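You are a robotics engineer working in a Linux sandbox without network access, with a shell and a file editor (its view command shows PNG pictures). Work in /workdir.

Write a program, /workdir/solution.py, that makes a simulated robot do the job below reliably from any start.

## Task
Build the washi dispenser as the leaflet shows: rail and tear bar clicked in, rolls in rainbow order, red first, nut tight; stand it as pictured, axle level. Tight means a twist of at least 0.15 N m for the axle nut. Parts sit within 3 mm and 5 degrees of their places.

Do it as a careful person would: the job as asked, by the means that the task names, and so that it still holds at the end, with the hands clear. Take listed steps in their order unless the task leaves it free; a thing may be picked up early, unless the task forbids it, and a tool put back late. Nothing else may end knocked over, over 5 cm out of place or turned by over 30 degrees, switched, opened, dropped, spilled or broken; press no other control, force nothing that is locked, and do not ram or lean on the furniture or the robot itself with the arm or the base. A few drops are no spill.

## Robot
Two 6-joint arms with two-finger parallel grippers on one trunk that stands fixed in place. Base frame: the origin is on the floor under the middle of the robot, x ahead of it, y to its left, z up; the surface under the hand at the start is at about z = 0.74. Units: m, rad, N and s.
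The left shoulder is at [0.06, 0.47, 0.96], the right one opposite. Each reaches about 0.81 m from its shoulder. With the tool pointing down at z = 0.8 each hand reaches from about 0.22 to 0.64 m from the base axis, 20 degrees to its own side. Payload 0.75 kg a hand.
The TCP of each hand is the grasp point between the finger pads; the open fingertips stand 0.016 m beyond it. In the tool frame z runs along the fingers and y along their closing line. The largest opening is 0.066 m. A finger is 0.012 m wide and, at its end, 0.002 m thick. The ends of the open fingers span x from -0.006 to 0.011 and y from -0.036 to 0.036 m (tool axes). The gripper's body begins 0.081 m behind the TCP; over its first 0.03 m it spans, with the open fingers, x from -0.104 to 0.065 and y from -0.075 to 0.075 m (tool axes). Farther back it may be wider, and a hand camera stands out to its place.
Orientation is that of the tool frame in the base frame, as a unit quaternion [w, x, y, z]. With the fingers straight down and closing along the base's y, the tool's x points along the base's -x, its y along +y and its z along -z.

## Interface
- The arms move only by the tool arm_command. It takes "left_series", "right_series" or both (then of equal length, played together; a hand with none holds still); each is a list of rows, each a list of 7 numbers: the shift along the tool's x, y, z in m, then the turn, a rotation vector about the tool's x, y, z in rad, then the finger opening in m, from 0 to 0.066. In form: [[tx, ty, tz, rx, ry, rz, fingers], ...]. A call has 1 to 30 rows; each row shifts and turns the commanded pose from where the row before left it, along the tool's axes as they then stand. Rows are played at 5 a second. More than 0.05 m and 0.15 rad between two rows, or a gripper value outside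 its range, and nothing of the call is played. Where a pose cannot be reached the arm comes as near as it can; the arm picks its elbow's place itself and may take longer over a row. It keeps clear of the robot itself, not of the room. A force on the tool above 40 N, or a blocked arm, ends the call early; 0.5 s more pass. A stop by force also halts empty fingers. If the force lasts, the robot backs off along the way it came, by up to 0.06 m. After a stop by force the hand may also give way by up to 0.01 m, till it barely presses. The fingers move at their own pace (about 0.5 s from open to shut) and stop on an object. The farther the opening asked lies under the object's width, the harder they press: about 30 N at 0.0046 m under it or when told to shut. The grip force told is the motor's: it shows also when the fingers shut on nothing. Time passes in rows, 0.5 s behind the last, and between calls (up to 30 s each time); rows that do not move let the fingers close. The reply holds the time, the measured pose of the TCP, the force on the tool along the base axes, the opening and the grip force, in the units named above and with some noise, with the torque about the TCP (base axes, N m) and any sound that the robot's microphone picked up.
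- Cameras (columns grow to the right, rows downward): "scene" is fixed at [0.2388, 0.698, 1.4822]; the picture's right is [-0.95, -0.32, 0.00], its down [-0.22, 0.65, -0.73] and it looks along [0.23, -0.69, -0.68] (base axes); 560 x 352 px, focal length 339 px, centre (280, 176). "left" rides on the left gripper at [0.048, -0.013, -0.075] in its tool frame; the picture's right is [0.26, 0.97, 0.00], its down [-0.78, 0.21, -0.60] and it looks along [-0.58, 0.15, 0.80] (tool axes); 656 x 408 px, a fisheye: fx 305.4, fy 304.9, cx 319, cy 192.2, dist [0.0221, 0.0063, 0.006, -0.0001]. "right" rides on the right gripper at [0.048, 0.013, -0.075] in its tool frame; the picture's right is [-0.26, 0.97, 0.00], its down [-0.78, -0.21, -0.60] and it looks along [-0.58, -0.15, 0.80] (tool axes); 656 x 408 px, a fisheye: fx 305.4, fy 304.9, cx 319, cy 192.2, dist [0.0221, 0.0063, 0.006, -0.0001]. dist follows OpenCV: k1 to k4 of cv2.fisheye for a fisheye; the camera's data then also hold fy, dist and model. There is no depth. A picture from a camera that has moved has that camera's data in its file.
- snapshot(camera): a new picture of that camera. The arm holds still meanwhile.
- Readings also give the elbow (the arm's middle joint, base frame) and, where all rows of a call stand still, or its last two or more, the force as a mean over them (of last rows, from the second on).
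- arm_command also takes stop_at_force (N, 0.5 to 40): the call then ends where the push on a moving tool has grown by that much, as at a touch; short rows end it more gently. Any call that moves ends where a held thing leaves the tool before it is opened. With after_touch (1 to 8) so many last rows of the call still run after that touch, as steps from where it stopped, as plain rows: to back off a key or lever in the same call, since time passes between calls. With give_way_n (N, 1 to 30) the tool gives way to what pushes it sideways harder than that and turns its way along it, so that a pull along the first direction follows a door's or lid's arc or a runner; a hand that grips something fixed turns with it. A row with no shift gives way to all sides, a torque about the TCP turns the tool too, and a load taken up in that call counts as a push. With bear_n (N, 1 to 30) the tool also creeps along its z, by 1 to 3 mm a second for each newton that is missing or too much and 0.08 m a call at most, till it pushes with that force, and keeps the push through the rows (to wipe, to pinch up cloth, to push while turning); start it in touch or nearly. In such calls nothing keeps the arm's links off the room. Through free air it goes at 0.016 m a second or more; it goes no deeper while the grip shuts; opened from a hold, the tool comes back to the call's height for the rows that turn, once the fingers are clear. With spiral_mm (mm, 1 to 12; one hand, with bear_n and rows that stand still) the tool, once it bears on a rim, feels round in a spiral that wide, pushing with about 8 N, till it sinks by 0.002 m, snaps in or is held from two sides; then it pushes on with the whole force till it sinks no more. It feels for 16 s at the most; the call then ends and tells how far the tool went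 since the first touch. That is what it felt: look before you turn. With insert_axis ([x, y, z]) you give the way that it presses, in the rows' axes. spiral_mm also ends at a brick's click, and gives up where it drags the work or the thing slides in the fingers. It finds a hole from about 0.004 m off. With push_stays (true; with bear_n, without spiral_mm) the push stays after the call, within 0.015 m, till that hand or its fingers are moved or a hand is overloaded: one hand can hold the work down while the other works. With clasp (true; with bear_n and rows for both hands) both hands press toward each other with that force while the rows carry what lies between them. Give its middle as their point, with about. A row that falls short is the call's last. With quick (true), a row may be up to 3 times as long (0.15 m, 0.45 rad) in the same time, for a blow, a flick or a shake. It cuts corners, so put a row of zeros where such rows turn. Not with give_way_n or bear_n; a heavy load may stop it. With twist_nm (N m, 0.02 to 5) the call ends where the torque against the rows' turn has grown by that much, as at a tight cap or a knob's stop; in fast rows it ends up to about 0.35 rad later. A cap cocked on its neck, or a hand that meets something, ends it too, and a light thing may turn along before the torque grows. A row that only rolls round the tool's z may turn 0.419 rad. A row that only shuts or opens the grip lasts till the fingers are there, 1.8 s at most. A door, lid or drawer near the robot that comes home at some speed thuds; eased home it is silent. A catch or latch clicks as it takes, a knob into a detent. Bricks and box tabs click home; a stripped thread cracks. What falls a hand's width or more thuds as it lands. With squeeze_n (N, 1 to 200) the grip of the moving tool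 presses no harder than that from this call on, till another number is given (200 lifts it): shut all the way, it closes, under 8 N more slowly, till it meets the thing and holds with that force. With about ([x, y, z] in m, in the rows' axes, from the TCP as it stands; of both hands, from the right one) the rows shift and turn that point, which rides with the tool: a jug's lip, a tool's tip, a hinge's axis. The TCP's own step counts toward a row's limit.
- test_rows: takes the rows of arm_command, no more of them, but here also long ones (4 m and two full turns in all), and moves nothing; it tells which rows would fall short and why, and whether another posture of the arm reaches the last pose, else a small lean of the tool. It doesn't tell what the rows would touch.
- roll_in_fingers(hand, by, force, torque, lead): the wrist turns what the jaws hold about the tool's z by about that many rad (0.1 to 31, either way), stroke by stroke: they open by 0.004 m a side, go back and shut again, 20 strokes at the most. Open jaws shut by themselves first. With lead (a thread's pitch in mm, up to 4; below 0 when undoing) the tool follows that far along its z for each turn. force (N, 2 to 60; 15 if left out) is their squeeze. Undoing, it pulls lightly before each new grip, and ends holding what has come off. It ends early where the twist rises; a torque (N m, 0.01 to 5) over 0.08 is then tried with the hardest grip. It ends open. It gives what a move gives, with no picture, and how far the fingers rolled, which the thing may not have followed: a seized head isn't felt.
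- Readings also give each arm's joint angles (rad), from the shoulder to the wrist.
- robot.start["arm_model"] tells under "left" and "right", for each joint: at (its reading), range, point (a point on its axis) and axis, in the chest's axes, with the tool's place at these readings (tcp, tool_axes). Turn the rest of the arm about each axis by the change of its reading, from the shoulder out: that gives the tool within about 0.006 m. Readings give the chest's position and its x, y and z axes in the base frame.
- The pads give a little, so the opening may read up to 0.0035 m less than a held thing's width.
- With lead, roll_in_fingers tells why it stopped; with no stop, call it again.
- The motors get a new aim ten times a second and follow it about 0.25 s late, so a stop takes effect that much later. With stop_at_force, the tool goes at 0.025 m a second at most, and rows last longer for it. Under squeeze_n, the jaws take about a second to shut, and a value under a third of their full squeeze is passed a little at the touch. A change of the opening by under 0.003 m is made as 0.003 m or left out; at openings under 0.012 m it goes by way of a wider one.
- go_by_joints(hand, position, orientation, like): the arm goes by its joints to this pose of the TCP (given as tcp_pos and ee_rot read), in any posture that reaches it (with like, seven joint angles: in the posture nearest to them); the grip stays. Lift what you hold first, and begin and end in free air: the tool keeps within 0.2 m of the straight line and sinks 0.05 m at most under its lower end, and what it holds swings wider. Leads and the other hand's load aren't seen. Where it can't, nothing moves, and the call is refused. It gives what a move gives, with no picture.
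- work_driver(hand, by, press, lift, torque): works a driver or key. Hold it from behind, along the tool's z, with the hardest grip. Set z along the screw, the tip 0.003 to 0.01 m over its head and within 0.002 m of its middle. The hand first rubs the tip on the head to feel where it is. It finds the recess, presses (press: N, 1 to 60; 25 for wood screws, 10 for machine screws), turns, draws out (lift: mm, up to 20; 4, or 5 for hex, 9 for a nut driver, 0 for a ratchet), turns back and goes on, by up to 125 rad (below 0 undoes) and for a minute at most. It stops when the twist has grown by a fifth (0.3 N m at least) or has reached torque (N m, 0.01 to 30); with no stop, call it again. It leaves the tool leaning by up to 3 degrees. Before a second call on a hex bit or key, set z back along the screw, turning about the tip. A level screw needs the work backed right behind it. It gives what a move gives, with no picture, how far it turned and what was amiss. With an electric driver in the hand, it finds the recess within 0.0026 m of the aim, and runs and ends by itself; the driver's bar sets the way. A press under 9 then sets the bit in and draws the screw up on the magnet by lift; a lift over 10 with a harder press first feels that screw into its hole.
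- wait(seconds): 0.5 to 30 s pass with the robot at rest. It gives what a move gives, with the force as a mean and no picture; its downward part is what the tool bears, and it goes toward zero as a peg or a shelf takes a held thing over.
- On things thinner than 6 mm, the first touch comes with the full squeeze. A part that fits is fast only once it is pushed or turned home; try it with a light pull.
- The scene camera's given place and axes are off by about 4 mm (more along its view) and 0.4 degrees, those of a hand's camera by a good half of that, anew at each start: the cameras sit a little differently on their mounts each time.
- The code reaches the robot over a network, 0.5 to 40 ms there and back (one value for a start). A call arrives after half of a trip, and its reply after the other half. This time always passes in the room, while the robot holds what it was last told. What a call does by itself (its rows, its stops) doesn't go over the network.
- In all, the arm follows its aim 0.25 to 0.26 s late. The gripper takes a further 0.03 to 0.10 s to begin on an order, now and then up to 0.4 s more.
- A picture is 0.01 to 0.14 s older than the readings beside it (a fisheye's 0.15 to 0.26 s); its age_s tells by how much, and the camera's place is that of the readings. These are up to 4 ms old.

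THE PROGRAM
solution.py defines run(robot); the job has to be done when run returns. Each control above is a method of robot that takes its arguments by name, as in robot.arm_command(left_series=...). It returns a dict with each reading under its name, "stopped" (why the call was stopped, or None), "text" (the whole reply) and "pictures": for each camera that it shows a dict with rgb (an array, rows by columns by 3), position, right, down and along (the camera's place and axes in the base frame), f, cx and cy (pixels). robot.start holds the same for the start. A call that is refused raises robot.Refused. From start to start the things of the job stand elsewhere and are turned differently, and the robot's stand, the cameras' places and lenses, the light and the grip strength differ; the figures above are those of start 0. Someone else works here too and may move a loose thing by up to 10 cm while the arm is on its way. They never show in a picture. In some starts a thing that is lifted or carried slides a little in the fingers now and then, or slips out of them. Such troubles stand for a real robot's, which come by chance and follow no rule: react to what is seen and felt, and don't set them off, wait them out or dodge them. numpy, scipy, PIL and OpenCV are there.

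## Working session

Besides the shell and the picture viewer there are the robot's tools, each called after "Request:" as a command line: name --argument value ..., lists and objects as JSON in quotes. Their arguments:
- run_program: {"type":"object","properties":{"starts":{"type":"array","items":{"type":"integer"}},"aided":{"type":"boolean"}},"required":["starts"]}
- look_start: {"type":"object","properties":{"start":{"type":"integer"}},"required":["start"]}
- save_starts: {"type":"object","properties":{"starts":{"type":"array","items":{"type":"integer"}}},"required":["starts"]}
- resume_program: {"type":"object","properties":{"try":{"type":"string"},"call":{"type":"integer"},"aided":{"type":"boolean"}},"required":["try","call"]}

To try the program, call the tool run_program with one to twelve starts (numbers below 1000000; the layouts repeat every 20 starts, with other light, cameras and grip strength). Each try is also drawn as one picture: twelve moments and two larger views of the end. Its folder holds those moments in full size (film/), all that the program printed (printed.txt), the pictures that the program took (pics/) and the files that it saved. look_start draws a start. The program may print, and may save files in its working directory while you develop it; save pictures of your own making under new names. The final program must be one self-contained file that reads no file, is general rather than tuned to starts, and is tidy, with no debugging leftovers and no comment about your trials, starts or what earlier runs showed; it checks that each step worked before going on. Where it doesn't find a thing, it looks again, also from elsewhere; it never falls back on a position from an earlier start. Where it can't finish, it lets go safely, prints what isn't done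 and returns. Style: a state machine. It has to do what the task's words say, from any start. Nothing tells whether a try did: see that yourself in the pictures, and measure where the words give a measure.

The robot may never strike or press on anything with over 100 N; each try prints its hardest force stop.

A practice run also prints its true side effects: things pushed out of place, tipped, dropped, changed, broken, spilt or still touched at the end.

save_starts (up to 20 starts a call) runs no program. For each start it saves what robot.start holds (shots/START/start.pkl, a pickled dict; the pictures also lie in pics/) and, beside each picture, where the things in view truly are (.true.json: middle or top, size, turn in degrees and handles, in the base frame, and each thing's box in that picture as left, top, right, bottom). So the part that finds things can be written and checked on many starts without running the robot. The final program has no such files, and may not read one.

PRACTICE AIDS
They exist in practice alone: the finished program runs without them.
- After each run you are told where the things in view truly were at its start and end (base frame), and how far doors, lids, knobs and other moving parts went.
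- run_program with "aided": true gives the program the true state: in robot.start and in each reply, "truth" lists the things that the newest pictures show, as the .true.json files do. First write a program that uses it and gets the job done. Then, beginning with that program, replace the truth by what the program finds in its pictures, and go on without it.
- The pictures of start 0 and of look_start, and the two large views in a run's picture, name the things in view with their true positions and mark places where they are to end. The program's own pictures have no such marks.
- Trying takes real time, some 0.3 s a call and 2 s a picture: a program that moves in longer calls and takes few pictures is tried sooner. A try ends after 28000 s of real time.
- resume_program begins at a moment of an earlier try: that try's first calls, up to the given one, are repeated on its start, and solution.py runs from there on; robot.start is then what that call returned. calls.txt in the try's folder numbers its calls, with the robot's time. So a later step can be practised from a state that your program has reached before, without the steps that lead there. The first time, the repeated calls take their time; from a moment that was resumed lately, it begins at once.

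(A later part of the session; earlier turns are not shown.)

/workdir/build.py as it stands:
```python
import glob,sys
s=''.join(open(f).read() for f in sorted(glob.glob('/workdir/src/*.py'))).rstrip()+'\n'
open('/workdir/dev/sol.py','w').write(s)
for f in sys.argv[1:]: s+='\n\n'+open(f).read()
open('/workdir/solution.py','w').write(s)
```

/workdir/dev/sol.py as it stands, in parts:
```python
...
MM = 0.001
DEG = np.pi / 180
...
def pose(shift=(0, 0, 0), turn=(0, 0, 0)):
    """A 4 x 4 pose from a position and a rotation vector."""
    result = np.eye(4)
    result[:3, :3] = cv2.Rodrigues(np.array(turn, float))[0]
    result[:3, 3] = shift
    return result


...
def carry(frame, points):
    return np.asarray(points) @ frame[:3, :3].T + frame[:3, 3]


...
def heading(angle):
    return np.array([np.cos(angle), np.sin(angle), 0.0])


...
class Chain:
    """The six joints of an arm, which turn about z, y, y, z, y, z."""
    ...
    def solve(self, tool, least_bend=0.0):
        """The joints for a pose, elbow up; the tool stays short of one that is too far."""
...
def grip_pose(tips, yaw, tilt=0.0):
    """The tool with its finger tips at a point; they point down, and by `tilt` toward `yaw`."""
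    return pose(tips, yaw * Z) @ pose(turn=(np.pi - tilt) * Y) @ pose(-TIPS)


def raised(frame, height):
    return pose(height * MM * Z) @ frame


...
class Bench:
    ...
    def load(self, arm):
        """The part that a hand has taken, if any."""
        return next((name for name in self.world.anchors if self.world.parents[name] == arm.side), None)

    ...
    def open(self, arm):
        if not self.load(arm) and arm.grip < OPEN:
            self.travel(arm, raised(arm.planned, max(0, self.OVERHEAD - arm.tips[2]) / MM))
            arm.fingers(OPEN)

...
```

```bash
cd /workdir; cat dev/dry.py; cat dev/ed.py; cat dev/sol.py; for d in runs/035_*; do grep -A12 "STATE.*LAY_DOWN" $d/log.txt | grep "r dispenser" | head -1 | cut -c1-120; done
```

```text
# kinematic dry run: perfect robot, truth instead of vision
from util import *
import sol,traceback,os
class Fake:
    class Refused(Exception): pass
    def __init__(s,st):
        s.start=st;s.T={k:World.tool_reading(st,k) for k in SIDES};s.w={k:.066 for k in SIDES};s.n=0;s.rows=0;s.stat={};s.job=None;s.turned=0
    def reply(s,stop=None):
        o=dict(stopped=stop,text='snap' if s.job and s.job.state is State.FIT and s.job.world.clicks<int(os.environ.get('CL',2)) else '')
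        for k in SIDES: o.update({k+'_tcp_pos':s.T[k][:3,3],k+'_ee_rot':np.roll(Rotation.from_matrix(s.T[k][:3,:3]).as_quat(),1),k+'_gripper_width':s.w[k],k+'_wrist_torque':[0,0,0],k+'_joint angles':[0]*7})
        return o
    def go_by_joints(s,hand,position,orientation,like):
        s.T[hand]=pose(position,Rotation.from_quat(np.roll(orientation,-1)).as_rotvec());return s.reply()
    def arm_command(s,**kw):
        s.n+=1;J=s.job;k='left' if 'left_series' in kw else 'right';ch=J.world.chains[k]
        for r in kw[k+'_series']:
            assert length(r[:3])<.05 and (length(r[3:6])<.15 or length(r[:5])<1e-6),r
            q0=ch.solve(s.T[k]);s.T[k]=s.T[k]@pose(r[:3],r[3:6]);q=ch.solve(s.T[k]);s.rows+=1
            tag=J.state.name+(':'+J.todo[0] if J.todo else '')
            P=[np.vstack([carry(s.T[x],HP),carry(s.T[x],[[0,0,-.14],[0,0,-.2]])]) for x in SIDES]
            gap=length(P[0][:,None]-P[1][None]).min();wr=carry(s.T[k],-.2*Z)
            for key,v in(('j5',q[4]),('low',min(P[SIDES.index(k)][:-4,2])-.74),('j3',q[2]),('j6',3.14-abs(q[5])),('j4',3.14-abs(q[3])),('-dq',-np.abs(q-q0)[:5].max()),('gap',gap),('body',length(wr[:2]*[1,.6]))):
                if v<s.stat.get(key,(9,))[0]: s.stat[key]=(round(float(v),2),tag)
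            n='axle' if J.state is State.PLACE_BASE else 'dispenser' if J.state is State.MAKE_ROOM else J.todo[0] if J.todo else 'nut'
            s.w[k]=r[6] or (.055 if k=='left' and not J.todo else PARTS[n].width*MM)
        if 'twist_nm' in kw:
            s.turned+=1
            if s.turned>2: return s.reply('torque grew')
        return s.reply()
HP=np.array([(x,y,-81) for x in(-30,0,65) for y in(-75,0,75)]+[(-104,y,z) for y in(-22,22) for z in(-81,-120)]+[(4,y,16) for y in(-35,35)])*MM
class Dry(Job):
    def look(s,a,n):
        if n=='nut' and not s.todo: s.world.anchors['nut']=pose(.110*Z)
        return True
    def find_tray(s,a,t): s.world.put(t,s.T[t],spread(0,0))
    def spot(s,a,n,rests=None):
        s.world.put(n,s.T.get(n,s.T['tape tray']@pose(.006*Z)),spread(0,0));return True
    def choose_grasp(s,a,n,d):
        g=super().choose_grasp(a,n,d);s.g.append('%s%d%s'%(n[:2],round(180-lean_of(g)/DEG),'' if a.reaches(d(g)) else '!'));return g
def lead(s,j): s.plan=j;return j
def sink(s,goal,force,most,wiggle=0):
    s.k=getattr(s,"k",0)+(most>20);d=6*(most>20 and s.k%2==0);s.hop(raised(goal,-d));return 3 if most==4 else .5 if most>20 else most+.1
def press(s,goal,forces,wiggle=0):
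    for f in forces: yield f
Arm.lead=lead;Arm.sink=sink;Arm.press=press
Arm.picture=lambda s:None;World.see_fingers=lambda s,p:None;World.see=lambda *a,**k:True
for s in map(int,sys.argv[1:]):
    r=Fake(pickle.load(open(f'/workdir/shots/{s}/start.pkl','rb')));J=r.job=Dry(r);J.T=start_truth(s);J.g=[];sol.tape_colour=lambda p,f:J.todo[0];t0=time.time();sol.print=lambda *a:None
    while J.state is not State.DONE:
        J.step()
        if J.state is State.RECOVER: print('  setback',J.failed,J.trouble);break
    print(s,J.site()[:2,3],r.n,r.rows,'%.0fs'%(time.time()-t0),*J.g,*['%s %s %s'%(k,v[0],v[1][:9]) for k,v in r.stat.items()])
import glob
def sub(a,b):
    hit=[f for f in sorted(glob.glob('/workdir/src/*.py')) if a in open(f).read()]
    assert len(hit)==1 and open(hit[0]).read().count(a)==1,(hit,a)
    s=open(hit[0]).read();open(hit[0],'w').write(s.replace(a,b))
def span(a,b,new):
    """replace from the start of a up to (not including) b"""
    hit=[f for f in sorted(glob.glob('/workdir/src/*.py')) if a in open(f).read()]
    assert len(hit)==1 and open(hit[0]).read().count(a)==1,(hit,a)
    s=open(hit[0]).read();i=s.index(a);j=s.index(b,i) if b else len(s.rstrip())+1
    open(hit[0],'w').write(s[:i]+new+s[j:])
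"""Builds the washi tape dispenser with two soft arms and their hand cameras.

Models of the parts are fitted to the edges in each picture. One Kalman filter
turns these fits into the places of the parts, the offsets of the joints and
the seats of the cameras. A state machine goes through the leaflet's steps and
checks each of them before it goes on.
"""
from dataclasses import dataclass
from enum import Enum
from functools import cache

import cv2
import numpy as np
from scipy.spatial import ConvexHull
from scipy.spatial.transform import Rotation

MM = 0.001
DEG = np.pi / 180
X, Y, Z = np.eye(3)
TABLE = 0.74
MAT = TABLE + 6 * MM
BENCH = ((0.15, 0.72), (-0.56, 0.56))
OPEN = 0.066
SIDES = ("left", "right")


# --------------------------------------------------------------------- poses

def pose(shift=(0, 0, 0), turn=(0, 0, 0)):
    """A 4 x 4 pose from a position and a rotation vector."""
    result = np.eye(4)
    result[:3, :3] = cv2.Rodrigues(np.array(turn, float))[0]
    result[:3, 3] = shift
    return result


def turned(turn, about=(0, 0, 0)):
    """A rotation about a point."""
    return pose(about, turn) @ pose(-np.asarray(about, float))


def inverse(frame):
    result = np.eye(4)
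    result[:3, :3] = frame[:3, :3].T
    result[:3, 3] = -frame[:3, :3].T @ frame[:3, 3]
    return result


def carry(frame, points):
    return np.asarray(points) @ frame[:3, :3].T + frame[:3, 3]


def turn_of(frame):
    return Rotation.from_matrix(frame[:3, :3]).as_rotvec()


def yaw_of(frame):
    return np.arctan2(frame[1, 0], frame[0, 0])


def upright(frame):
    """The base's axes at a frame's origin, as that frame sees them."""
    return pose(turn=-turn_of(frame))


def lean_of(frame):
    return np.arccos(np.clip(frame[2, 2], -1, 1))


def wrap(angle):
    return (angle + np.pi) % (2 * np.pi) - np.pi


def length(vectors):
    return np.linalg.norm(vectors, axis=-1)


def unit(vectors):
    return vectors / (length(vectors)[..., None] + 1e-12)


def heading(angle):
    return np.array([np.cos(angle), np.sin(angle), 0.0])


def adjoint(frame):
    """Takes a small motion (shift, turn) from a frame's axes to its parent's."""
    result = np.zeros((6, 6))
    result[:3, :3] = result[3:, 3:] = frame[:3, :3]
    result[:3, 3:] = np.cross(frame[:3, 3], frame[:3, :3].T).T
    return result


def spread(shift, turn, about=np.eye(4)):
    """The covariance of a pose that is this unsure (mm, degrees) in the frame `about`."""
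    sigma = np.r_[np.broadcast_to(shift, 3) * MM, np.broadcast_to(turn, 3) * DEG]
    return adjoint(about) @ np.diag(sigma ** 2) @ adjoint(about).T


# ---------------------------------------------------------------- kinematics

class Chain:
    """The six joints of an arm, which turn about z, y, y, z, y, z."""

    AXES = (Z, Y, Y, Z, Y, Z)
    UPPER_ARM, FOREARM, HAND = np.array([0.0595, 0, 0.3]), 0.3, 0.2
    LINKS = (0 * Z, UPPER_ARM, FOREARM * Z, 0 * Z, 0 * Z, HAND * Z)
    LOW = np.array([-3.05, -1.81, 0.62, -1.3, -1.83, -3.05])
    HIGH = np.array([3.05, 1.22, 3.10, 1.3, 2.19, 3.05])

    def __init__(self, shoulder):
        self.shoulder = np.array(shoulder)

    def forward(self, joints):
        """The tool's pose, and the motion that each joint gives it."""
        frame, screws = pose(self.shoulder), []
        for angle, axis, link in zip(joints, self.AXES, self.LINKS):
            along = frame[:3, :3] @ axis
            screws.append(np.r_[np.cross(frame[:3, 3], along), along])
            frame = frame @ pose(turn=angle * axis) @ pose(link)
        return frame, np.array(screws).T

    def solve(self, tool, least_bend=0.0):
        """The joints for a pose, elbow up; the tool stays short of one that is too far."""
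        wrist = tool[:3, 3] - self.HAND * tool[:3, 2] - self.shoulder
        upper = length(self.UPPER_ARM)
        crank = np.arctan2(self.UPPER_ARM[0], self.UPPER_ARM[2])
        cosine = (wrist @ wrist - upper ** 2 - self.FOREARM ** 2) / (2 * upper * self.FOREARM)
        bend = np.arccos(np.clip(cosine, -1, np.cos(least_bend)))
        swing = np.arctan2(wrist[1], wrist[0])
        lift = (np.arctan2(length(wrist[:2]), wrist[2]) - crank
                - np.arctan2(self.FOREARM * np.sin(bend), upper + self.FOREARM * np.cos(bend)))
        rest = inverse(pose(turn=swing * Z) @ pose(turn=(lift + bend + crank) * Y)) @ tool
        way = np.copysign(1, rest[0, 2])
        return np.array([swing, lift, bend + crank, np.arctan2(way * rest[1, 2], way * rest[0, 2]),
                         way * lean_of(rest), np.arctan2(way * rest[2, 1], -way * rest[2, 0])])

    def margin(self, joints):
        """How far the joints are from their ends and from a straight wrist."""
        return min(np.min(joints - self.LOW), np.min(self.HIGH - joints), joints[4] - 0.2)


# -------------------------------------------------------------------- models

# How the colour changes from just outside an edge to just inside it.
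WHITE = (0.0, 0.0, 1.0)
HOLE = (-0.33, -0.33, -0.33)
TRAY_INSIDE = (-1.0, 0.0, 0.3)
BLACK = (-0.5, -0.5, 0.0)
WARM = (0.0, 0.0, 0.0)              # wood or brass, before anything less warm

TAPES = {"red": (0.9, -0.55, -0.35), "orange": (0.8, -0.1, -0.7), "yellow": (0.5, 0.4, -0.9),
         "green": (-0.7, 1.0, -0.3), "blue": (-0.8, 0.0, 0.8), "purple": (0.2, -1.0, 0.8)}
RAINBOW = tuple(TAPES)
HUES = np.array([5, 26, 50, 105, 212, 290]) * DEG

# The dispenser's frame: z along the axle, from the outer face of its plate.
PLATE = np.array([(-62, -31), (30, -31), (30, 11), (14, 25), (-30, 25), (-62, 17)]) * MM
PLATE_THICK = 9 * MM
RAIL_AT = np.array([-37.95, -19.45, 0]) * MM
BAR_AT = np.array([-51.95, 3, 0]) * MM
SOCKET_FLOOR, AXLE_TOP, STUD_TOP = 2 * MM, 101 * MM, 121 * MM
ROD_LENGTH, ROLL_WIDTH, NUT_HEIGHT = 108 * MM, 15 * MM, 11 * MM
LAID = turned(np.pi / 2 * X, PLATE[0, 1] * Y)       # tipped over the plate's straight edge
TRAYS = ("tape tray", "parts tray")
TRAY_SIZE = np.array([260, 280]) * MM
STANDS = {"foot rail": np.array([-50, 70, 6]) * MM, "tear bar": np.array([50, 70, 6]) * MM}

# The middle between the finger tips, in the tool's frame.
TIPS = np.array([4.2, -0.7, 16]) * MM


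def circle(radius, centre=(0, 0, 0), corners=48):
    angles = np.arange(corners) * 2 * np.pi / corners
    return radius * MM * np.c_[np.cos(angles), np.sin(angles)] + np.asarray(centre)[:2]


def box(width, depth, centre=(0, 0, 0)):
    signs = np.array([(-1, -1), (1, -1), (1, 1), (-1, 1)])
    return signs * [width * MM / 2, depth * MM / 2] + np.asarray(centre)[:2]


def edge_rows(points, along, outward, colour):
    """Edge samples, a row each: point, direction, way out of the thing, colour step."""
    return np.hstack([np.broadcast_to(part, np.shape(points)) for part in (points, along, outward, colour)])


class Mark:
    """A convex outline drawn on a face that looks along z."""

    planes = None

    def __init__(self, outline, height, colour, step=2.5):
        self.top, self.colour, self.step = height, colour, step * MM
        self.corners = np.c_[outline, np.zeros(len(outline))]
        sides = np.roll(self.corners, -1, axis=0) - self.corners
        self.along = unit(sides)
        self.outward = np.cross(self.along, Z)
        if len(outline) > 8:
            count = int(np.clip(length(sides).sum() / self.step, 12, len(outline)))
            samples = [(i * len(outline) // count, 0.5) for i in range(count)]
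        else:
            samples = []
            for i, size in enumerate(length(sides)):
                inset = min(3 * MM / size, 0.35)
                shares = np.linspace(inset, 1 - inset, max(2, int(size / self.step)))
                samples += [(i, share) for share in shares]
        self.side, share = map(np.array, zip(*samples))
        self.points = self.corners[self.side] + share[:, None] * sides[self.side]

    def ring(self, height):
        return edge_rows(self.points + height * Z, self.along[self.side], self.outward[self.side], self.colour)

    def edges(self, eye):
        rows = self.ring(self.top)
        return rows[unit(eye - rows[:, :3])[:, 2] > 0.2]


class Slab(Mark):
    """A prism that hides what is behind it and shows the outline of its top."""

    def __init__(self, outline, bottom, top, colour, step=2.5):
        super().__init__(outline, top, colour, step)
        self.bottom = bottom
        walls = np.c_[self.outward, -np.sum(self.outward * self.corners, axis=1) - 1.5 * MM]
        self.planes = np.vstack([walls[::max(1, len(walls) // 12)], [0, 0, 1, -top], [0, 0, -1, bottom]])


class Post(Slab):
    """A prism that shows its silhouette; `ends` are the heights at which that closes."""

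    def __init__(self, outline, bottom, top, colour, ends=(None, None), step=1.5):
        super().__init__(outline, bottom, top, colour, step)
        self.ends = ends

    def edges(self, eye):
        rows = [np.zeros((0, 12))]
        if self.colour is None:
            return rows[0]
        facing = np.sum((eye - self.corners) * self.outward, axis=1) > 0
        heights = np.arange(self.bottom + 3 * MM, self.top - 2 * MM, 3 * MM)
        for i in np.flatnonzero(facing != np.roll(facing, 1)):
            rows.append(edge_rows(self.corners[i] + heights[:, None] * Z, Z,
                                  self.outward[i] + self.outward[i - 1], self.colour))
        for height, end_seen in zip(self.ends, (eye[2] < self.bottom, eye[2] > self.top)):
            if height is not None:
                rows.append(self.ring(height)[facing[self.side] != end_seen])
        return np.vstack(rows)


class Lid(Mark):
    """The outline of a top, but only where no side face lies behind it in the picture."""

    def edges(self, eye):
        rows = super().edges(eye)
        return rows[np.sum(unit(eye - rows[:, :3]) * rows[:, 6:9], axis=1) < 0.03]


class Hull:
    """A convex lump that only hides things."""

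    def __init__(self, points, margin=1.5):
        self.planes = ConvexHull(points).equations - [0, 0, 0, margin * MM]

    def edges(self, eye):
        return np.zeros((0, 12))


class Finger(Hull):
    """A finger on the tool's +y or -y side, with the edges that its own camera sees."""

    def __init__(self, sign, opening):
        self.sign = sign
        tip = [(-0.72, 0, 16), (9.2, 0, 16), (9.18, 1.92, 16), (-0.72, 1.92, 16)]
        root = [(-21.37, 5.83, -40), (20.5, 5.83, -40), (20.31, 26.38, -40), (-21, 26, -40)]
        self.corners = self.place(tip + root, sign, opening)
        super().__init__(self.corners)
        self.planes[self.planes[:, 1] * sign < -0.9, 3] += 1.5 * MM

    @staticmethod
    def place(points, sign, opening):
        return (np.array(points) * MM + opening / 2 * Y) * [1, sign, 1] + TIPS[1] * Y

    def edges(self, eye):
        lines = [(0, 4, np.linspace(0.08, 0.92, 14), -X - self.sign * Y), (0, 1, np.linspace(0.25, 0.75, 5), Z)]
< truncated lines 349-1430 >
...ose(guess), spread(0, 0))
            if world.see(arm.picture(), tray, guesses, 0.6, reach=40):
                return
            if turn is not None:
                self.travel(arm, arm.viewing(guess, turn, distance=0.4))
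        raise Setback(f"the {tray} is nowhere to be seen")

    def on_place_base(self):
        """Brings the axle within the reach of both arms, its plate's sockets toward the left one."""
        if RAINBOW[-1] in self.todo and self.load(self.right) in (None, "axle"):
            self.shift("axle", self.FACING)
        return State.FETCH

    def on_fetch(self):
        name = self.todo[0]
        arm = self.hands_for(name)[0]
        if not self.holds(arm, name):
            if name == "end plate":
                self.look_down(arm, name)
            self.fetch(name, lambda grasp: self.over_seat(name, inverse(grasp), 125))
        return State.FIT

    def look_down(self, arm, name):
        """Looks at the dispenser from above, as the hand stands when it puts this part on."""
        base = self.world.where("axle")
        yaw = yaw_of(base) + PARTS[name].facing * DEG
        self.stand_by(self.hands_for(name)[1])
        self.open(arm)
        self.travel(arm, grip_pose(carry(base, (*np.array(PARTS[name].seat[:2]) * MM, 0.155)) - 0.03 * heading(yaw), yaw))
        self.nudged()
        if not self.track("axle"):
            raise Setback("the dispenser has moved")

    def on_fit(self):
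        name = self.todo[0]
        arm, part = self.hands_for(name)[0], PARTS[name]
        self.thread(arm, name)
        held = self.world.where(name, arm.side)
        if name in RAINBOW:
            tools = [self.over_seat(name, held, height) for height in range(max(part.seat[2] + 3, 57), 91, 3)]
            arm.move(next((tool for tool in tools if self.clearance(tool, part.opening) > 2), tools[-1]), step=6)
        elif name == "end plate":
            self.lower_plate(arm, held)
        elif name in STANDS:
            self.clicked = self.push_home(arm, arm.tool, (3, 8, 12, 15, 18))
        else:
            list(arm.press(arm.planned, [3.5]))
        self.let_go(arm, name, self.seat(name, held), "axle")
        return State.CHECK

    def push_home(self, arm, goal, forces):
        """Pushes a rod down harder and harder. True if it snaps in or bears it all, False if the fingers slide."""
        heights, clicks = [], self.world.clicks
        for force in arm.press(goal, forces):
            heights.append(arm.miss(goal)[2])
            heard = self.world.clicks > clicks
            slid = heights[-1] < heights[0] - 4.5 or length(arm.miss(goal)[:2]) > 5
            if heard or slid:
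                break
        list(arm.press(goal, (force / 2, 0)))
        return heard or not slid

    def lower_plate(self, arm, held):
        """Turns the end plate to and fro on the stud until it sinks over the rail and the bar."""
        tops = (SOCKET_FLOOR + ROD_LENGTH) / MM
        arm.move(self.over_seat("end plate", held, tops + 2), step=2)
        for wiggle in (0, 1.5, 1.5, 3, 3):
            if arm.sink(self.over_seat("end plate", held, tops), 2.5, 7, wiggle) > 4:
                return
        raise Setback("the end plate does not go over the rail and the bar")

    def on_check(self):
        world, name = self.world, self.todo[0]
        arm, seat = self.hands_for(name)[0], pose(np.array(PARTS[name].seat) * MM)
        if name == "end plate":
            seat = seat @ turned(-4 * DEG * Y, -14 * MM * X)
        loose = name in STANDS and not self.clicked
        world.put(name, seat, spread([0.6, 0.6, 1], [1, 3 if loose or name == "end plate" else 1, 0.5]), "axle")
        self.look_down(arm, name)
        seen = [world.see(hand.picture(), name, self.guesses(name), 0.55) for hand in self.arms]
        if True not in seen or not -8 * MM < world.where(name, "axle")[2, 3] - seat[2, 3] < 4 * MM:
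            world.forget(name)
            raise Setback(f"the {name} is not in its place")
        if loose:
            return State.CLICK
        if name in STANDS:
            self.merge(name, Post(MODELS[name][0].corners[:, :2] + seat[:2, 3], PLATE_THICK, AXLE_TOP, WARM))
        if name in RAINBOW:
            self.merge(name, Post(circle(22), seat[2, 3], seat[2, 3] + ROLL_WIDTH, None))
        return self.next_part()

    def merge(self, name, *shapes):
        """From now on a part counts as a piece of the dispenser."""
        self.world.models["axle"] = [*self.world.models["axle"], *shapes]
        self.world.forget(name)

    def on_click(self):
        self.push_on_top(self.todo[0], self.world.where(self.todo[0]))
        self.clicked = True
        return State.CHECK

    def push_on_top(self, name, frame):
        """Clicks a rod in with the finger tips on its top."""
        arm = self.right
        goal = arm.leaning(carry(frame, ROD_LENGTH * Z), yaw_of(self.world.where("axle")) + np.pi)
        self.travel(arm, raised(goal, 14))
        arm.fingers(3 * MM)
        arm.settle(raised(goal, 6))
        if arm.sink(goal, 2.5, 4) > 4:
            raise Setback(f"the fingers miss the top of the {name}")
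        if not self.push_home(arm, goal, range(5, 27, 3)):
            raise Setback(f"the {name} does not click in")

    def on_hold(self):
        """The left hand comes down round the end plate, takes it beside the axle and bears on it lightly."""
        world, arm = self.world, self.left

        def hold(height):
            tips = carry(world.where("end plate"), np.array([-9, -3, 4.5]) * MM)
            return raised(grip_pose(tips, yaw_of(world.where("axle")), 87 * DEG), height)

        self.look_down(self.right, "nut")
        self.stand_by(self.right)
        arm.swing(hold(100))
        arm.move(hold(32), learn=0.5)
        arm.settle(hold(24), within=1.5)
        arm.move(hold(5), step=6)
        arm.settle(hold(0), within=1.2)
        arm.fingers(0)
        list(arm.press(arm.tool, [2.5]))
        self.travel(self.right, raised(self.at_nut(), 25))
        self.right.fingers(PARTS["nut"].opening * MM)
        return State.RUN_DOWN

    def on_run_down(self):
        """Turns the nut in long strokes until it has resisted twice."""
        resisted = 0
        for _ in range(18):
            resisted = (resisted + 1) * self.turn_nut(self.SNUG, 200, 8)
            if resisted >= 2 and self.world.where("nut", "axle")[2, 3] < AXLE_TOP + PLATE_THICK + 2 * MM:
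                return State.TIGHTEN
        raise Setback("the nut does not get down to the end plate")

    def on_tighten(self):
        """Turns the nut in short strokes until it is felt to be tight, and then as hard as the fingers can."""
        self.tight = any(self.turn_nut(self.TIGHT, 48, 4) for _ in range(6))
        for _ in range(2):
            self.turn_nut(2 * self.TIGHT, 48, 4)
        self.setbacks = 0
        return State.RECLICK

    def on_reclick(self):
        """If the bar or the rail has popped out of its click, draws it back and pushes it home again."""
        world = self.world
        self.nudged(3)
        self.stand_by(self.right)
        self.stand_by(self.left)
        for name, *grasp in (("tear bar", self.left, (-47, 3, 76), 0, 78), ("foot rail", self.right, (-38, -15, 45), 90, 45)):
            if world.clicks < len(STANDS):
                self.draw_back(*grasp)
                self.look_down(self.right, "nut")
                self.push_on_top(name, world.where("axle") @ pose(np.array(PARTS[name].seat) * MM))
        world.put("dispenser", world.where("axle"), spread([4, 4, 0.5], [0.3, 0.3, 4]))
        for name in ("nut", "end plate", "axle"):
            world.forget(name)
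        return State.MAKE_ROOM

    def draw_back(self, arm, tips, facing, tilt):
        """Reaches in under the end plate, takes a rod and lifts it a little."""
        self.look_down(self.right, "nut")
        self.stand_by(self.right)
        goal = self.world.where("axle") @ grip_pose(np.array(tips) * MM, facing * DEG, tilt * DEG)
        outside = pose(-45 * MM * heading(yaw_of(self.world.where("axle")) + facing * DEG)) @ goal
        arm.swing(raised(outside, 120))
        arm.fingers(24 * MM)
        arm.move(raised(outside, 8), learn=0.5)
        arm.settle(outside, within=1.5)
        try:
            arm.move(goal, step=6)
            arm.settle(goal, within=1.2)
            arm.fingers(0)
            arm.move(raised(goal, 4), step=1)
        finally:
            arm.fingers(24 * MM)
            arm.move(outside, step=6)
        self.nudged(3)

    def grip_nut(self):
        world, arm = self.world, self.right
        if abs(self.left.opening / MM - PARTS["end plate"].width) > 2.5:
            raise Setback("the left hand has not got the end plate")
        if arm.tips[2] < carry(world.where("axle"), STUD_TOP * Z)[2] + 8 * MM:
            arm.move(self.at_nut(), step=45)
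        self.nudged(1.5)
        world.loosen("nut", spread([0, 0, 0.7], 0))
        world.loosen("end plate", spread([0, 0, 0.5], [0, 1, 0]))
        self.look(arm, "end plate")
        if not self.look(arm, "nut"):
            raise Setback("the nut does not show on the axle")
        arm.settle(self.at_nut(), within=1.3)
        self.shut_on_nut()

    def shut_on_nut(self):
        self.right.fingers(0)
        if abs(self.right.opening / MM - PARTS["nut"].width) > 2:
            raise Setback("the nut is not in the fingers")

    def at_nut(self, turn=0):
        """The right tool on the nut, so many degrees into a clockwise stroke."""
        nut = self.world.where("nut")[:3, 3]
        return grip_pose(nut + 3 * MM * Z, self.right.bearing(nut) + (37 - turn) * DEG)

    def turn_nut(self, twist, by, pace):
        """One stroke of so many degrees, so many a row. True if the nut stops it with this twist, or holds out."""
        self.grip_nut()
        resisted = False
        try:
            self.right.move(*map(self.at_nut, range(pace, by + 1, pace)), step=45, twist_nm=twist)
        except Setback as stop:
            slipped = "left the tool" in str(stop)
            resisted = "torque grew" in str(stop) or slipped and twist <= self.SNUG
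            if not (resisted or slipped):
                raise
        self.right.fingers((PARTS["nut"].opening + 6) * MM)
        return resisted

    def on_make_room(self):
        self.shift("dispenser", -90 * DEG, 0.11, np.vstack([PLATE, PLATE[:2] - [0, STUD_TOP]]))
        return State.LAY_DOWN

    def on_lay_down(self):
        """Takes the dispenser by the nut and tips it over its straight edge."""
        world, arm, nut = self.world, self.right, (STUD_TOP - 4.5 * MM) * Z
        yaw = yaw_of(world.where("dispenser")) + np.pi / 2
        tilt = np.pi - lean_of(arm.leaning(carry(world.where("dispenser"), nut), yaw, least=6))

        def holding(tipped=0.0):
            tips = carry(world.where("dispenser") @ turned(tipped * X, PLATE[0, 1] * Y), nut)
            return grip_pose(tips, yaw, min(tilt + tipped, 42 * DEG)) @ pose(2.5 * MM * Z)

        self.travel(arm, raised(holding(), 25))
        arm.fingers(PARTS["nut"].opening * MM)
        arm.settle(raised(holding(), 14), within=1.5)
        if not self.watch("dispenser"):
            raise Setback("the dispenser has moved")
        arm.settle(holding())
        self.shut_on_nut()
        arm.move(*(holding(tipped * DEG) for tipped in range(5, 91, 5)), step=6)
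        self.let_go(arm, "dispenser", world.where("dispenser") @ LAID)
        return State.INSPECT

    def on_inspect(self):
        world, arm = self.world, self.right
        self.open(arm)
        self.travel(arm, arm.viewing(carry(world.where("dispenser"), 0.06 * Z), distance=0.28))
        self.track("dispenser")
        if lean_of(world.where("dispenser") @ inverse(LAID)) > 5 * DEG:
            self.state = State.MAKE_ROOM
            raise Setback("the axle is not level")
        self.stand_by(arm)
        print("The dispenser is built and stands with its axle level.")
        if not self.tight:
            print(f"Not sure: the fingers slipped on the nut before they felt {self.TIGHT} N m.")
        if world.clicks < len(STANDS):
            print("Not sure: by their sounds, the rail and the bar are not both clicked in.")
        return State.DONE

    def on_recover(self):
        """Frees both hands, keeping what they still hold, and goes back to the step that failed."""
        dropped = False
        for arm in self.arms[::-1]:
            name = self.load(arm)
            if name and not self.holds(arm, name):
                self.lose(name)
                dropped = True
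            if not self.load(arm):
                arm.fingers(min(OPEN, max(arm.grip, arm.opening + 10 * MM, PARTS[name].opening * MM if name else 0)))
            arm.ease()
            if self.load(arm) and name not in STANDS:
                self.put_back(arm, name)
            self.stand_by(arm)
        if self.todo and not self.world.knows(self.todo[0]):
            if self.failed is State.CHECK:
                return State.PLACE_BASE
            if self.failed is (State.FIT if dropped else State.FETCH):
                return State.CHECK
        return self.BEGINS_AT.get(self.failed, self.failed)

    def on_give_up(self):
        """Puts back what the hands hold, takes them away and tells what is left to do."""
        for arm in self.arms[::-1]:
            name = self.load(arm)
            try:
                if name and self.holds(arm, name):
                    self.put_back(arm, name)
                else:
                    arm.fingers(min(OPEN, arm.opening + 10 * MM))
                self.stand_by(arm)
            except (Setback, self.robot.Refused) as trouble:
                print(f"The {arm.side} hand stays where it is: {trouble}.")
        left = [f"fit the {name}" for name in self.todo] + [State.TIGHTEN.value] * (not self.tight)
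        print(f"Could not {self.failed.value}: {self.trouble}.")
        print(f"Not done: {', '.join(left + [State.LAY_DOWN.value])}.")
        return State.DONE


def run(robot):
    Job(robot).run()
  see 811 r dispenser True 164/0.73/2.6 g0  [439.6 -29.7 740.1][  0.    0.  -90.3] None
  see 606 r dispenser True 163/0.62/2.6 g0  [463.1 -34.6 740.1][ -0.    0.  -90.1] None
  see 637 r dispenser True 157/0.66/2.2 g0  [450.3 -30.2 740.1][ -0.   -0.  -90.6] None
  see 737 r dispenser True 168/0.69/2.0 g0  [445.5 -29.9 739.9][ -0.   -0.  -90.1] None
  see 622 r dispenser True 161/0.79/2.6 g0  [469.3 -36.1 740.1][ -0.    0.  -90.3] None
  see 618 r dispenser True 156/0.68/2.4 g0  [506.  -35.8 740.1][  0.    0.  -90.9] None
  see 631 r dispenser True 158/0.73/2.3 g0  [465.  -36.5 740. ][ -0.   -0.  -90.2] None
  see 626 r dispenser True 159/0.64/2.2 g0  [512.  -34.8 740.1][  0.    0.  -90.7] None
  see 622 r dispenser True 161/0.75/2.0 g0  [439.1 -29.9 740.1][ -0.   -0.  -90.3] None
  see 743 r dispenser True 159/0.70/3.3 g0  [439.7 -29.7 740.3][  0.    0.  -89.9] None
  see 629 r dispenser True 168/0.70/2.6 g0  [438.1 -29.4 740. ][ -0.   -0.  -90.4] None
```

```bash
cd /workdir; cat src/20_vision.py src/25_search.py
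```

```text
# -------------------------------------------------------------------- vision

class Picture:
    """A picture of a hand's fisheye camera."""

    def __init__(self, side, data):
        self.side = side
        self.image = cv2.GaussianBlur(np.asarray(data["rgb"], np.float32), (0, 0), 0.7)
        self.focal = np.array([data["f"], data["fy"]])
        self.centre = np.array([data["cx"], data["cy"]])
        self.lens = np.r_[np.asarray(data["dist"])[::-1], 1.0]
        self.size = np.array(self.image.shape[1::-1])

    def project(self, points):
        """The pixels of points that are given in the camera's frame."""
        radius = length(points[..., :2]) + 1e-12
        angle = np.arctan2(radius, points[..., 2])
        scale = angle * np.polyval(self.lens, angle ** 2) / radius
        return points[..., :2] * scale[..., None] * self.focal + self.centre

    def shows(self, pixels):
        return (np.all((pixels > 4) & (pixels < self.size - 5), axis=-1)
                & (length((pixels - self.centre) / self.focal) < 1.02))

    def colours(self, pixels):
        return cv2.remap(self.image, pixels.astype(np.float32), None, cv2.INTER_LINEAR,
                         borderMode=cv2.BORDER_REPLICATE)

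    def steps(self, pixels, normals, colours, reach):
        """The three best colour steps across each edge sample: offset, height and brighter side."""
        offsets = np.arange(-reach - 3, reach + 3.1, 0.5)
        line = pixels[:, None] + offsets[:, None] * normals[:, None]
        sideways = (normals[:, ::-1] * [1, -1])[:, None]
        profile = sum(self.colours(line + k * sideways) for k in (-1, 0, 1)) / 3
        change = profile[:, 3:-7] - profile[:, 7:-3]
        height = np.einsum("ijk,ik->ij", change, colours)
        warmer = warmth(profile[:, :-10]) - warmth(profile[:, 10:])
        warm = ~colours.any(axis=1)
        height[warm] = 0.7 * length(change[warm])
        before, here, after = height[:, :-2], height[:, 1:-1], height[:, 2:]
        peaks = here * ((here >= before) & (here > after) & (here > 4))
        peaks[warm] *= np.clip(warmer[warm, 1:-1] / 0.1 - 0.3, 0, 1)
        best = np.arange(len(pixels))[:, None], np.argsort(-peaks, axis=1)[:, :3]
        bend = np.minimum(before[best] - 2 * here[best] + after[best], -1e-6)
        place = offsets[6:-6][best[1]] + np.clip(0.25 * (before[best] - after[best]) / bend, -0.5, 0.5)
        return place, peaks[best], np.tanh(change[:, 1:-1].mean(axis=2)[best] / 20)


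def warmth(colours):
    return np.log((colours[..., 0] + 15) / (colours[..., 2] + 15))


def hidden(points, planes):
    """Which points have a convex solid between them and the origin."""
    at_point = points @ planes[:, :3].T + planes[:, 3]
    at_eye = planes[:, 3]
    crossing = at_point / (at_point - at_eye + 1e-12)
    enter = np.max(np.where(at_point > 0, crossing, 0.004), axis=1)
    leave = np.min(np.where(at_eye > 0, crossing, 1.0), axis=1)
    return (enter < leave) & ~np.any((at_point > 0) & (at_eye > 0), axis=1)


class Fit:
    """Fits a model to the edges of a picture, starting from an unsure pose in the camera's frame.

    Afterwards `change` and `covariance` tell the pose, `count` how many edge samples were in
    view, `support` what share of them was found, and `ends` the same of those that tell its z.
    """

    BLOOM = 0.25    # px by which bright things may look larger than they are

    def __init__(self, picture, model, start, covariance, solids, reach):
        self.picture, self.model, self.start, self.solids = picture, model, start, solids
        self.prior = covariance + 1e-12 * np.eye(6)
        self.change, self.covariance, self.support, self.ends = np.zeros(6), self.prior, 0.0, 0.0
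        self.sample()
        if self.count < 10:
            return
        unsure = np.sqrt(np.max(np.sum(self.slopes @ self.prior * self.slopes, axis=1)))
        reach = int(np.clip(3 * unsure + 1, 3, reach))
        while reach > 3 and self.count >= 10:
            self.guess(reach)
            reach //= 3
        for width in (1.5, 1.0, 0.6):
            self.sample()
            if self.count >= 10:
                self.refine(width)
        if self.count < 10:
            self.support = 0.0

    @property
    def surprise(self):
        return np.sqrt(self.change @ np.linalg.solve(self.prior, self.change))

    def sample(self):
        """Projects the edges in view and works out how the pose moves them."""
        frame = self.start @ pose(self.change[:3], self.change[3:])
        eye = inverse(frame)[:3, 3]
        parts = [part.edges(eye) for part in self.model]
        owner = np.repeat(np.arange(len(parts)), [len(rows) for rows in parts])
        rows = np.vstack(parts)
        points = carry(frame, rows[:, :3])
        seen = self.picture.shows(self.picture.project(points))
        for planes in self.solids:
            seen[seen] = ~hidden(points[seen], planes)
        for i, part in enumerate(self.model):
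            if part.planes is not None:
                seen[seen] = ~hidden(points[seen], part.planes @ inverse(frame)) | (owner[seen] == i)
        rows, points = rows[seen], points[seen]
        self.count, self.colours = len(rows), rows[:, 9:]
        self.pixels = self.picture.project(points)
        lens = np.stack([self.picture.project(points + 1e-5 * axis) - self.pixels
                         for axis in frame[:3, :3].T], axis=2) / 1e-5
        normals = unit(np.einsum("ijk,ik->ij", lens, rows[:, 3:6]))[:, ::-1] * [1, -1]
        slopes = np.einsum("ij,ijk->ik", normals, lens)
        sign = np.sign(np.sum(slopes * rows[:, 6:9], axis=1))[:, None]
        self.normals = normals * sign
        self.slopes = np.c_[slopes, np.cross(rows[:, :3], slopes)] * sign

    def guess(self, reach, trials=300):
        """Tries random sets of matches that agree with each other, and keeps the best pose."""
        place, height, _ = self.picture.steps(self.pixels, self.normals, self.colours, reach)
        place = place + (self.slopes @ self.change)[:, None]
        worth = height / (height + 15)
        if not worth.any():
            return
        chance, every = np.random.default_rng(0), np.arange(trials)
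        change, covariance = np.zeros((trials, 6)), np.tile(self.prior, (trials, 1, 1))
        for _ in range(14):
            i = chance.choice(self.count, trials, p=worth[:, 0].astype(float) / worth[:, 0].sum(dtype=float))
            gain = np.einsum("tij,tj->ti", covariance, self.slopes[i])
            variance = np.sum(gain * self.slopes[i], axis=1) + 0.4
            miss = place[i] - np.sum(self.slopes[i] * change, axis=1)[:, None]
            odds = worth[i] * (miss ** 2 < 9 * variance[:, None]) * chance.uniform(0.3, 1, (trials, 3))
            weight = odds.any(axis=1) / variance
            change += gain * (weight * miss[every, odds.argmax(axis=1)])[:, None]
            covariance -= np.einsum("ti,tj,t->tij", gain, gain, weight)
        change[0] = self.change
        miss = place - (change @ self.slopes.T)[:, :, None]
        score = np.max(worth / (1 + miss ** 2), axis=2).sum(axis=1)
        score -= 0.2 * np.sum(change * np.linalg.solve(self.prior, change.T).T, axis=1)
        self.change = change[score.argmax()]
        self.sample()

    def refine(self, width):
        """Robust least squares on the nearest colour steps."""
        place, height, brighter = self.picture.steps(self.pixels, self.normals, self.colours, 3)
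        best = np.arange(self.count), np.argmax(np.sqrt(height) / (1 + (place / 2 / width) ** 2), axis=1)
        place, height = place[best] + self.slopes @ self.change, height[best]
        slopes = np.c_[self.slopes, brighter[best]]
        prior = np.zeros((7, 7))
        prior[:6, :6], prior[6, 6] = np.linalg.inv(self.prior), self.BLOOM ** -2
        trust = height ** 2 / (0.5 * height ** 2 + 40)
        state = np.r_[self.change, 0]
        for _ in range(4):
            weight = trust / (1 + ((place - slopes @ state) / width) ** 2 / 2) ** 2
            covariance = np.linalg.inv(prior + slopes.T @ (slopes * weight[:, None]))
            state = covariance @ slopes.T @ (weight * place)
        self.found = (np.abs(place - slopes @ state) < 1.0) & (height > 4)
        self.change, self.covariance = state[:6], covariance[:6, :6]
        ends = np.abs(self.slopes[:, 2]) > 0.1 * length(self.slopes[:, :3])
        self.support, self.ends = self.found.sum() / (self.count + 4), self.found[ends].sum() / (ends.sum() + 3)


class World:
    """A Kalman filter over the arms' errors and the poses of the things.

    The state of an arm: joint offsets, sag, the seat of its camera, and the play of its hand,
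    which is new after each move. A thing stands in the room or rides on a hand or another thing.
    """

    OFFSET, SAG, SEAT, PLAY = (np.arange(6) + 6 * i for i in range(4))
    ARM_SIGMA = np.r_[np.array([1, 0.7, 0.8, 3, 3, 3]) * DEG, 0, 0.015, 0.015, 0.03, 0.03, 0,
                      [2.5 * MM] * 3, [0.25 * DEG] * 3, [0.5 * MM] * 3, [0.15 * DEG] * 3]

    def __init__(self, start):
        self.slots = {name: np.arange(24) + 24 * i for i, name in enumerate(SIDES)}
        self.slots.update({name: np.arange(6) + 48 + 6 * i for i, name in enumerate(MODELS)})
        self.state = np.zeros(48 + 6 * len(MODELS))
        self.covariance = np.diag(np.r_[self.ARM_SIGMA, self.ARM_SIGMA, np.zeros(6 * len(MODELS))] ** 2)
        self.parents, self.anchors, self.models = {}, {}, dict(MODELS)
        self.chains, self.mounts, self.joints, self.openings = {}, {}, {}, {}
        self.clicks = 0
        for side in SIDES:
            self.chains[side] = Chain(np.add(start["chest position"], start["arm_model"][side]["point"][1]))
            camera, mount = start["pictures"][side], np.eye(4)
            mount[:3] = np.transpose([camera[key] for key in ("right", "down", "along", "position")])
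            mount = inverse(self.tool_reading(start, side)) @ mount
            self.mounts[side] = pose(mount[:3, 3], turn_of(mount))
            self.joints[side] = np.zeros(6)
        self.read(start)

    @staticmethod
    def tool_reading(reply, side):
        quaternion = np.roll(reply[side + "_ee_rot"], -1)
        return pose(reply[side + "_tcp_pos"], Rotation.from_quat(quaternion).as_rotvec())

    def read(self, reply):
        """Takes in the motors' readings, and counts the fits that are heard to snap in and to pop out."""
        self.pictures = {}
        self.clicks += ("snap" in reply["text"]) - ("pop" in reply["text"])
        for side in SIDES:
            joints = self.chains[side].solve(self.tool_reading(reply, side))
            kept = np.exp(-0.3 - length(joints - self.joints[side]) / 0.5)
            play = self.slots[side][self.PLAY]
            self.state[play] *= kept
            self.covariance[play] *= kept
            self.covariance[:, play] *= kept
            self.covariance[play, play] += (1 - kept ** 2) * self.ARM_SIGMA[self.PLAY] ** 2
            self.joints[side], self.openings[side] = joints, reply[side + "_gripper_width"]
            self.models[side] = gripper_model(self.openings[side])

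    def hand(self, side, joints):
        """The true pose of a tool at these readings, its joints' motions, and the levers of its weight."""
        own, chain = self.state[self.slots[side]], self.chains[side]
        tool, screws = chain.forward(joints)
        levers = -(screws[:3].T + np.cross(screws[3:].T, carry(tool, -0.11 * Z)))[:, 2]
        tool, screws = chain.forward(joints + own[self.OFFSET] + own[self.SAG] * levers)
        return tool @ pose(*own[self.PLAY].reshape(2, 3)), screws, levers

    def joints_for(self, side, tool):
        """The readings at which a tool truly has this pose."""
        chain = self.chains[side]
        joints = wanted = chain.solve(tool, least_bend=0.42)
        for _ in range(3):
            joints = wrap(joints + wanted - chain.solve(self.hand(side, joints)[0]))
        return joints

    def trace(self, name):
        """The pose of a hand or a thing, and how it moves with the filter's state."""
        slopes = np.zeros((6, len(self.state)))
        if name is None:
            return np.eye(4), slopes
        slots = self.slots[name]
        if name in SIDES:
            frame, screws, levers = self.hand(name, self.joints[name])
            slopes[:, slots[self.OFFSET]], slopes[:, slots[self.SAG]] = screws, screws * levers
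            slopes[:, slots[self.PLAY]] = adjoint(frame)
            return frame, slopes
        return self.trace_on(self.parents[name], self.anchors[name], slots)

    def trace_on(self, parent, anchor, slots):
        frame, slopes = self.trace(parent)
        frame = frame @ anchor @ pose(*self.state[slots].reshape(2, 3))
        slopes[:, slots] = adjoint(frame)
        return frame, slopes

    def camera(self, side):
        return self.trace_on(side, self.mounts[side], self.slots[side][self.SEAT])

    def where(self, name, within=None):
        return inverse(self.trace(within)[0]) @ self.trace(name)[0]

    def put(self, name, frame, covariance, parent=None):
        """Starts a thing anew at a pose in its parent's frame."""
        slots = self.slots[name]
        self.parents[name], self.anchors[name] = parent, frame
        self.state[slots] = self.covariance[slots] = self.covariance[:, slots] = 0
        self.loosen(name, covariance)

    def loosen(self, name, covariance):
        self.covariance[np.ix_(self.slots[name], self.slots[name])] += covariance

    def forget(self, name):
        self.anchors.pop(name, None)

    def knows(self, name):
        return name in self.anchors

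    def solids(self, frame, but):
        """The solid parts of all hands and things but some, as planes in a frame."""
        result = []
        for name in (*SIDES, *self.anchors):
            if name not in but:
                back = inverse(self.where(name)) @ frame
                result += [part.planes @ back for part in self.models[name] if part.planes is not None]
        return result

    def fit(self, picture, name, reach):
        """Fits a thing to a picture without believing the result yet."""
        (camera, camera_slopes), (frame, slopes) = self.camera(picture.side), self.trace(name)
        slopes = adjoint(inverse(frame)) @ (slopes - camera_slopes)
        fit = Fit(picture, self.models[name], inverse(camera) @ frame, slopes @ self.covariance @ slopes.T,
                  self.solids(camera, but=[name]), reach)
        return fit, slopes

    def see_fingers(self, picture):
        fit, slopes = self.fit(picture, picture.side, 30)
        if fit.support > 0.5:
            self.learn(slopes, fit)

    def see(self, picture, name, guesses, support=0.45, reach=16):
        """Learns from a picture where a thing is. None if it is out of view, False if it does not show.

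        Each guess is a pose in the parent's frame and a further doubt. The first is the likeliest.
        """
        before = chosen = self.anchors[name], self.covariance
        best, most, in_view = None, 0.0, False
        for rank, (anchor, doubt) in enumerate(guesses):
            self.anchors[name], self.covariance = anchor, before[1].copy()
            self.loosen(name, doubt)
            fit, slopes = self.fit(picture, name, reach)
            in_view |= rank == 0 and fit.count >= 30
            worth = fit.support + 0.4 * fit.ends - 0.14 * (rank > 0)
            if worth > most and fit.support > support and fit.count >= 16 and fit.surprise < 6:
                most, best, chosen = worth, (slopes, fit), (anchor, self.covariance)
        self.anchors[name], self.covariance = chosen
        if best:
            self.learn(*best)
            return True
        return False if in_view else None

    def learn(self, slopes, fit):
        """Passes on to the whole state what a fit has told about one pose."""
        gain = np.linalg.solve(fit.prior, slopes @ self.covariance).T
        self.state += gain @ fit.change
        self.covariance -= gain @ (fit.prior - fit.covariance) @ gain.T
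        self.covariance = (self.covariance + self.covariance.T) / 2
        for thing in self.anchors:
            self.anchors[thing] = self.anchors[thing] @ pose(*self.state[self.slots[thing]].reshape(2, 3))
            self.state[self.slots[thing]] = 0

    def gap(self, tray, points):
        """How far points are outside a tray, seen from above."""
        return np.max(np.abs(carry(inverse(self.where(tray)), points)[..., :2]) - TRAY_SIZE / 2, axis=-1)

    def floor(self, point):
        return MAT if any(self.knows(tray) and self.gap(tray, point) < 0 for tray in TRAYS) else TABLE


def matches(picture, camera, model, rest, yaws, floor, cell, most=5):
    """The poses on the bench at which a model's outline, seen from above, best matches a picture."""
    rows = np.vstack([part.edges(carry(inverse(rest), 10 * Z)) for part in model])
    points, outward = carry(rest, rows[:, :3]), unit(rows[:, 6:9] @ rest[:2, :3].T)
    height = np.median(points[:, 2])
    level = np.abs(points[:, 2] - height) < 4 * MM
    colours, colour_of = np.unique(rows[level, 9:], axis=0, return_inverse=True)

    grid = np.stack(np.meshgrid(*(np.arange(*ends, cell) for ends in BENCH), floor + height, indexing="ij"), axis=3)
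    pixels = picture.project(carry(inverse(camera), grid[:, :, 0]))
    above, shown = cv2.GaussianBlur(picture.colours(pixels), (0, 0), 0.8), picture.shows(pixels)
    border = int(length(points[:, :2]).max() / cell) + 2
    falls = []
    for colour in colours:
        fall = -np.array(np.gradient(above @ colour if colour.any() else 100 * warmth(above)), np.float32)
        fall *= shown / (np.hypot(*fall) + 3)
        falls.append(np.pad(fall, ((0, 0), (border, border), (border, border))))

    best, best_yaw = np.zeros(shown.shape, np.float32), np.zeros(shown.shape)
    for yaw in yaws:
        turn, score = pose(turn=yaw * Z)[:2, :2], np.zeros_like(best)
        cells = np.rint(points[level, :2] @ turn.T / cell).astype(int) + border
        for (i, j), (a, b), k in zip(cells, outward[level] @ turn.T, colour_of.ravel()):
            fall = falls[k][:, i:i + best.shape[0], j:j + best.shape[1]]
            score += cv2.addWeighted(fall[0], a, fall[1], b, 0)
        best_yaw[score > best] = yaw
        best = np.maximum(best, score)
    peaks = np.argwhere((best > 0) & (best == cv2.dilate(best, np.ones((9, 9)))))
    peaks = sorted(map(tuple, peaks), key=lambda peak: -best[peak])[:most]
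    return [pose(grid[peak][0] - height * Z, best_yaw[peak] * Z) @ rest for peak in peaks]


def tape_colour(picture, roll):
    """The colour of the roll that has this pose in the camera's frame, if the picture shows one."""
    pixels = picture.project(carry(roll, np.c_[circle(19.2), np.full(48, ROLL_WIDTH)]))
    red, green, blue = picture.colours(pixels[None])[0].T
    chroma = (2 * red - green - blue + 1j * np.sqrt(3) * (green - blue)) * picture.shows(pixels)
    if abs(chroma.mean()) < 12:
        return None
    return RAINBOW[np.argmin(np.abs(wrap(HUES - np.angle(chroma.mean()))))]
```

```bash
cd /workdir; python3 build.py >/dev/null; cd dev; cat > k2.py <<'E'
from util import *
np.set_printoptions(precision=2,suppress=True)
L,R=Chain([.06,.47,.96]),Chain([.06,-.47,.96])
for x in(.44,.51):
  D=pose([x,-.033,.74],-90*DEG*Z)
  for f in (0,15):
   for tilt in(65,78,85):
    g=D@grip_pose(np.array([-47,3,76])*MM,f*DEG,tilt*DEG);o=pose(-.04*heading((f-90)*DEG))@g
    print(x,f,tilt,L.solve(g),L.solve(o),L.solve(raised(o,100)),carry(o,-.2*Z))
  for tilt in(42,50):
    g=D@grip_pose(np.array([-38,-15,45])*MM,90*DEG,tilt*DEG);o=pose(-.04*X)@g
    print('  R',tilt,R.solve(g),R.solve(o),R.solve(raised(o,100)),carry(o,-.2*Z))
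E
python3 k2.py; grep -o '"range": [^}]*' ../start0/*.json | head -2; python3 -c "
import pickle;s=pickle.load(open('/workdir/shots/0/start.pkl','rb'));print(s['arm_model']['left']['range'])"
```

```text
0.44 0 65 [-0.6   0.8   1.58  1.47 -0.85 -0.87] [-0.52  0.75  1.68  1.48 -0.91 -0.8 ] [-0.52  0.53  1.68 -1.48  0.91  2.06] [0.44 0.25 0.91]
0.44 0 78 [-0.57  0.89  1.59  1.23 -1.06 -0.64] [-0.49  0.85  1.68  1.27 -1.12 -0.59] [-0.49  0.6   1.73  1.38 -1.07 -0.81] [0.44 0.26 0.87]
0.44 0 85 [-0.56  0.96  1.57  1.15 -1.18 -0.56] [-0.48  0.92  1.66  1.2  -1.25 -0.52] [-0.48  0.66  1.74  1.26 -1.18 -0.7 ] [0.44 0.27 0.84]
0.44 15 65 [-0.68  0.72  1.76  1.04 -0.67 -0.63] [-0.62  0.66  1.9   1.03 -0.74 -0.55] [-0.62  0.41  1.9   1.31 -0.64 -0.91] [0.38 0.24 0.91]
0.44 15 78 [-0.65  0.82  1.78  0.82 -0.95 -0.4 ] [-0.59  0.77  1.91  0.85 -1.03 -0.35] [-0.59  0.49  1.96  0.97 -0.89 -0.57] [0.38 0.26 0.87]
0.44 15 85 [-0.65  0.89  1.76  0.75 -1.11 -0.33] [-0.58  0.84  1.9   0.79 -1.19 -0.28] [-0.58  0.55  1.98  0.87 -1.05 -0.46] [0.38 0.26 0.84]
  R 42 [ 1.13  0.88  1.24 -0.89  0.89  1.67] [ 1.2   0.83  1.34 -0.92  0.9   1.77] [ 1.2   0.66  1.29 -0.81  1.05  1.57] [0.24 0.01 0.95]
  R 50 [ 1.17  0.9   1.29 -1.11  0.91  1.88] [ 1.24  0.86  1.37 -1.11  0.94  1.96] [ 1.24  0.67  1.35 -1.    1.04  1.74] [0.22 0.01 0.93]
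0.51 0 65 [-0.52  0.96  1.23 -1.47  0.91  2.03] [-0.46  0.9   1.35 -1.48  0.96  2.12] [-0.46  0.7   1.35 -1.34  0.99  1.88] [0.51 0.25 0.91]
0.51 0 78 [-0.5   1.04  1.24  1.4  -1.06 -0.87] [-0.43  0.99  1.35  1.42 -1.12 -0.81] [-0.43  0.77  1.41  1.51 -1.1  -1.  ] [0.51 0.26 0.87]
0.51 0 85 [-0.49  1.1   1.22  1.29 -1.16 -0.78] [-0.42  1.05  1.33  1.32 -1.22 -0.73] [-0.42  0.81  1.41  1.38 -1.19 -0.89] [0.51 0.27 0.84]
0.51 15 65 [-0.59  0.85  1.47  1.33 -0.67 -0.91] [-0.53  0.78  1.62  1.28 -0.73 -0.8 ] [-0.53  0.56  1.62  1.54 -0.69 -1.13] [0.45 0.24 0.91]
0.51 15 78 [-0.56  0.93  1.5   1.02 -0.89 -0.61] [-0.5   0.87  1.64  1.03 -0.97 -0.54] [-0.5   0.62  1.69  1.16 -0.88 -0.76] [0.45 0.26 0.87]
0.51 15 85 [-0.56  0.99  1.48  0.92 -1.03 -0.52] [-0.5   0.94  1.63  0.94 -1.11 -0.46] [-0.5   0.68  1.71  1.03 -1.01 -0.63] [0.45 0.26 0.84]
  R 42 [ 1.02  1.    0.99 -0.82  0.9   1.46] [ 1.08  0.93  1.14 -0.87  0.89  1.59] [ 1.08  0.77  1.09 -0.76  1.03  1.4 ] [0.31 0.01 0.95]
  R 50 [ 1.05  1.    1.07 -1.05  0.87  1.69] [ 1.12  0.94  1.2  -1.09  0.89  1.8 ] [ 1.12  0.76  1.18 -0.97  0.99  1.59] [0.29 0.01 0.93]
[[-3.05433, 3.05433], [-1.81514, 1.22173], [0.0, 0.0], [0.03491, 3.10669], [-3.05433, 3.05433], [-1.8326, 2.19911], [-3.05433, 3.05433]]grep: ../start0/*.json: No such file or directory
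```

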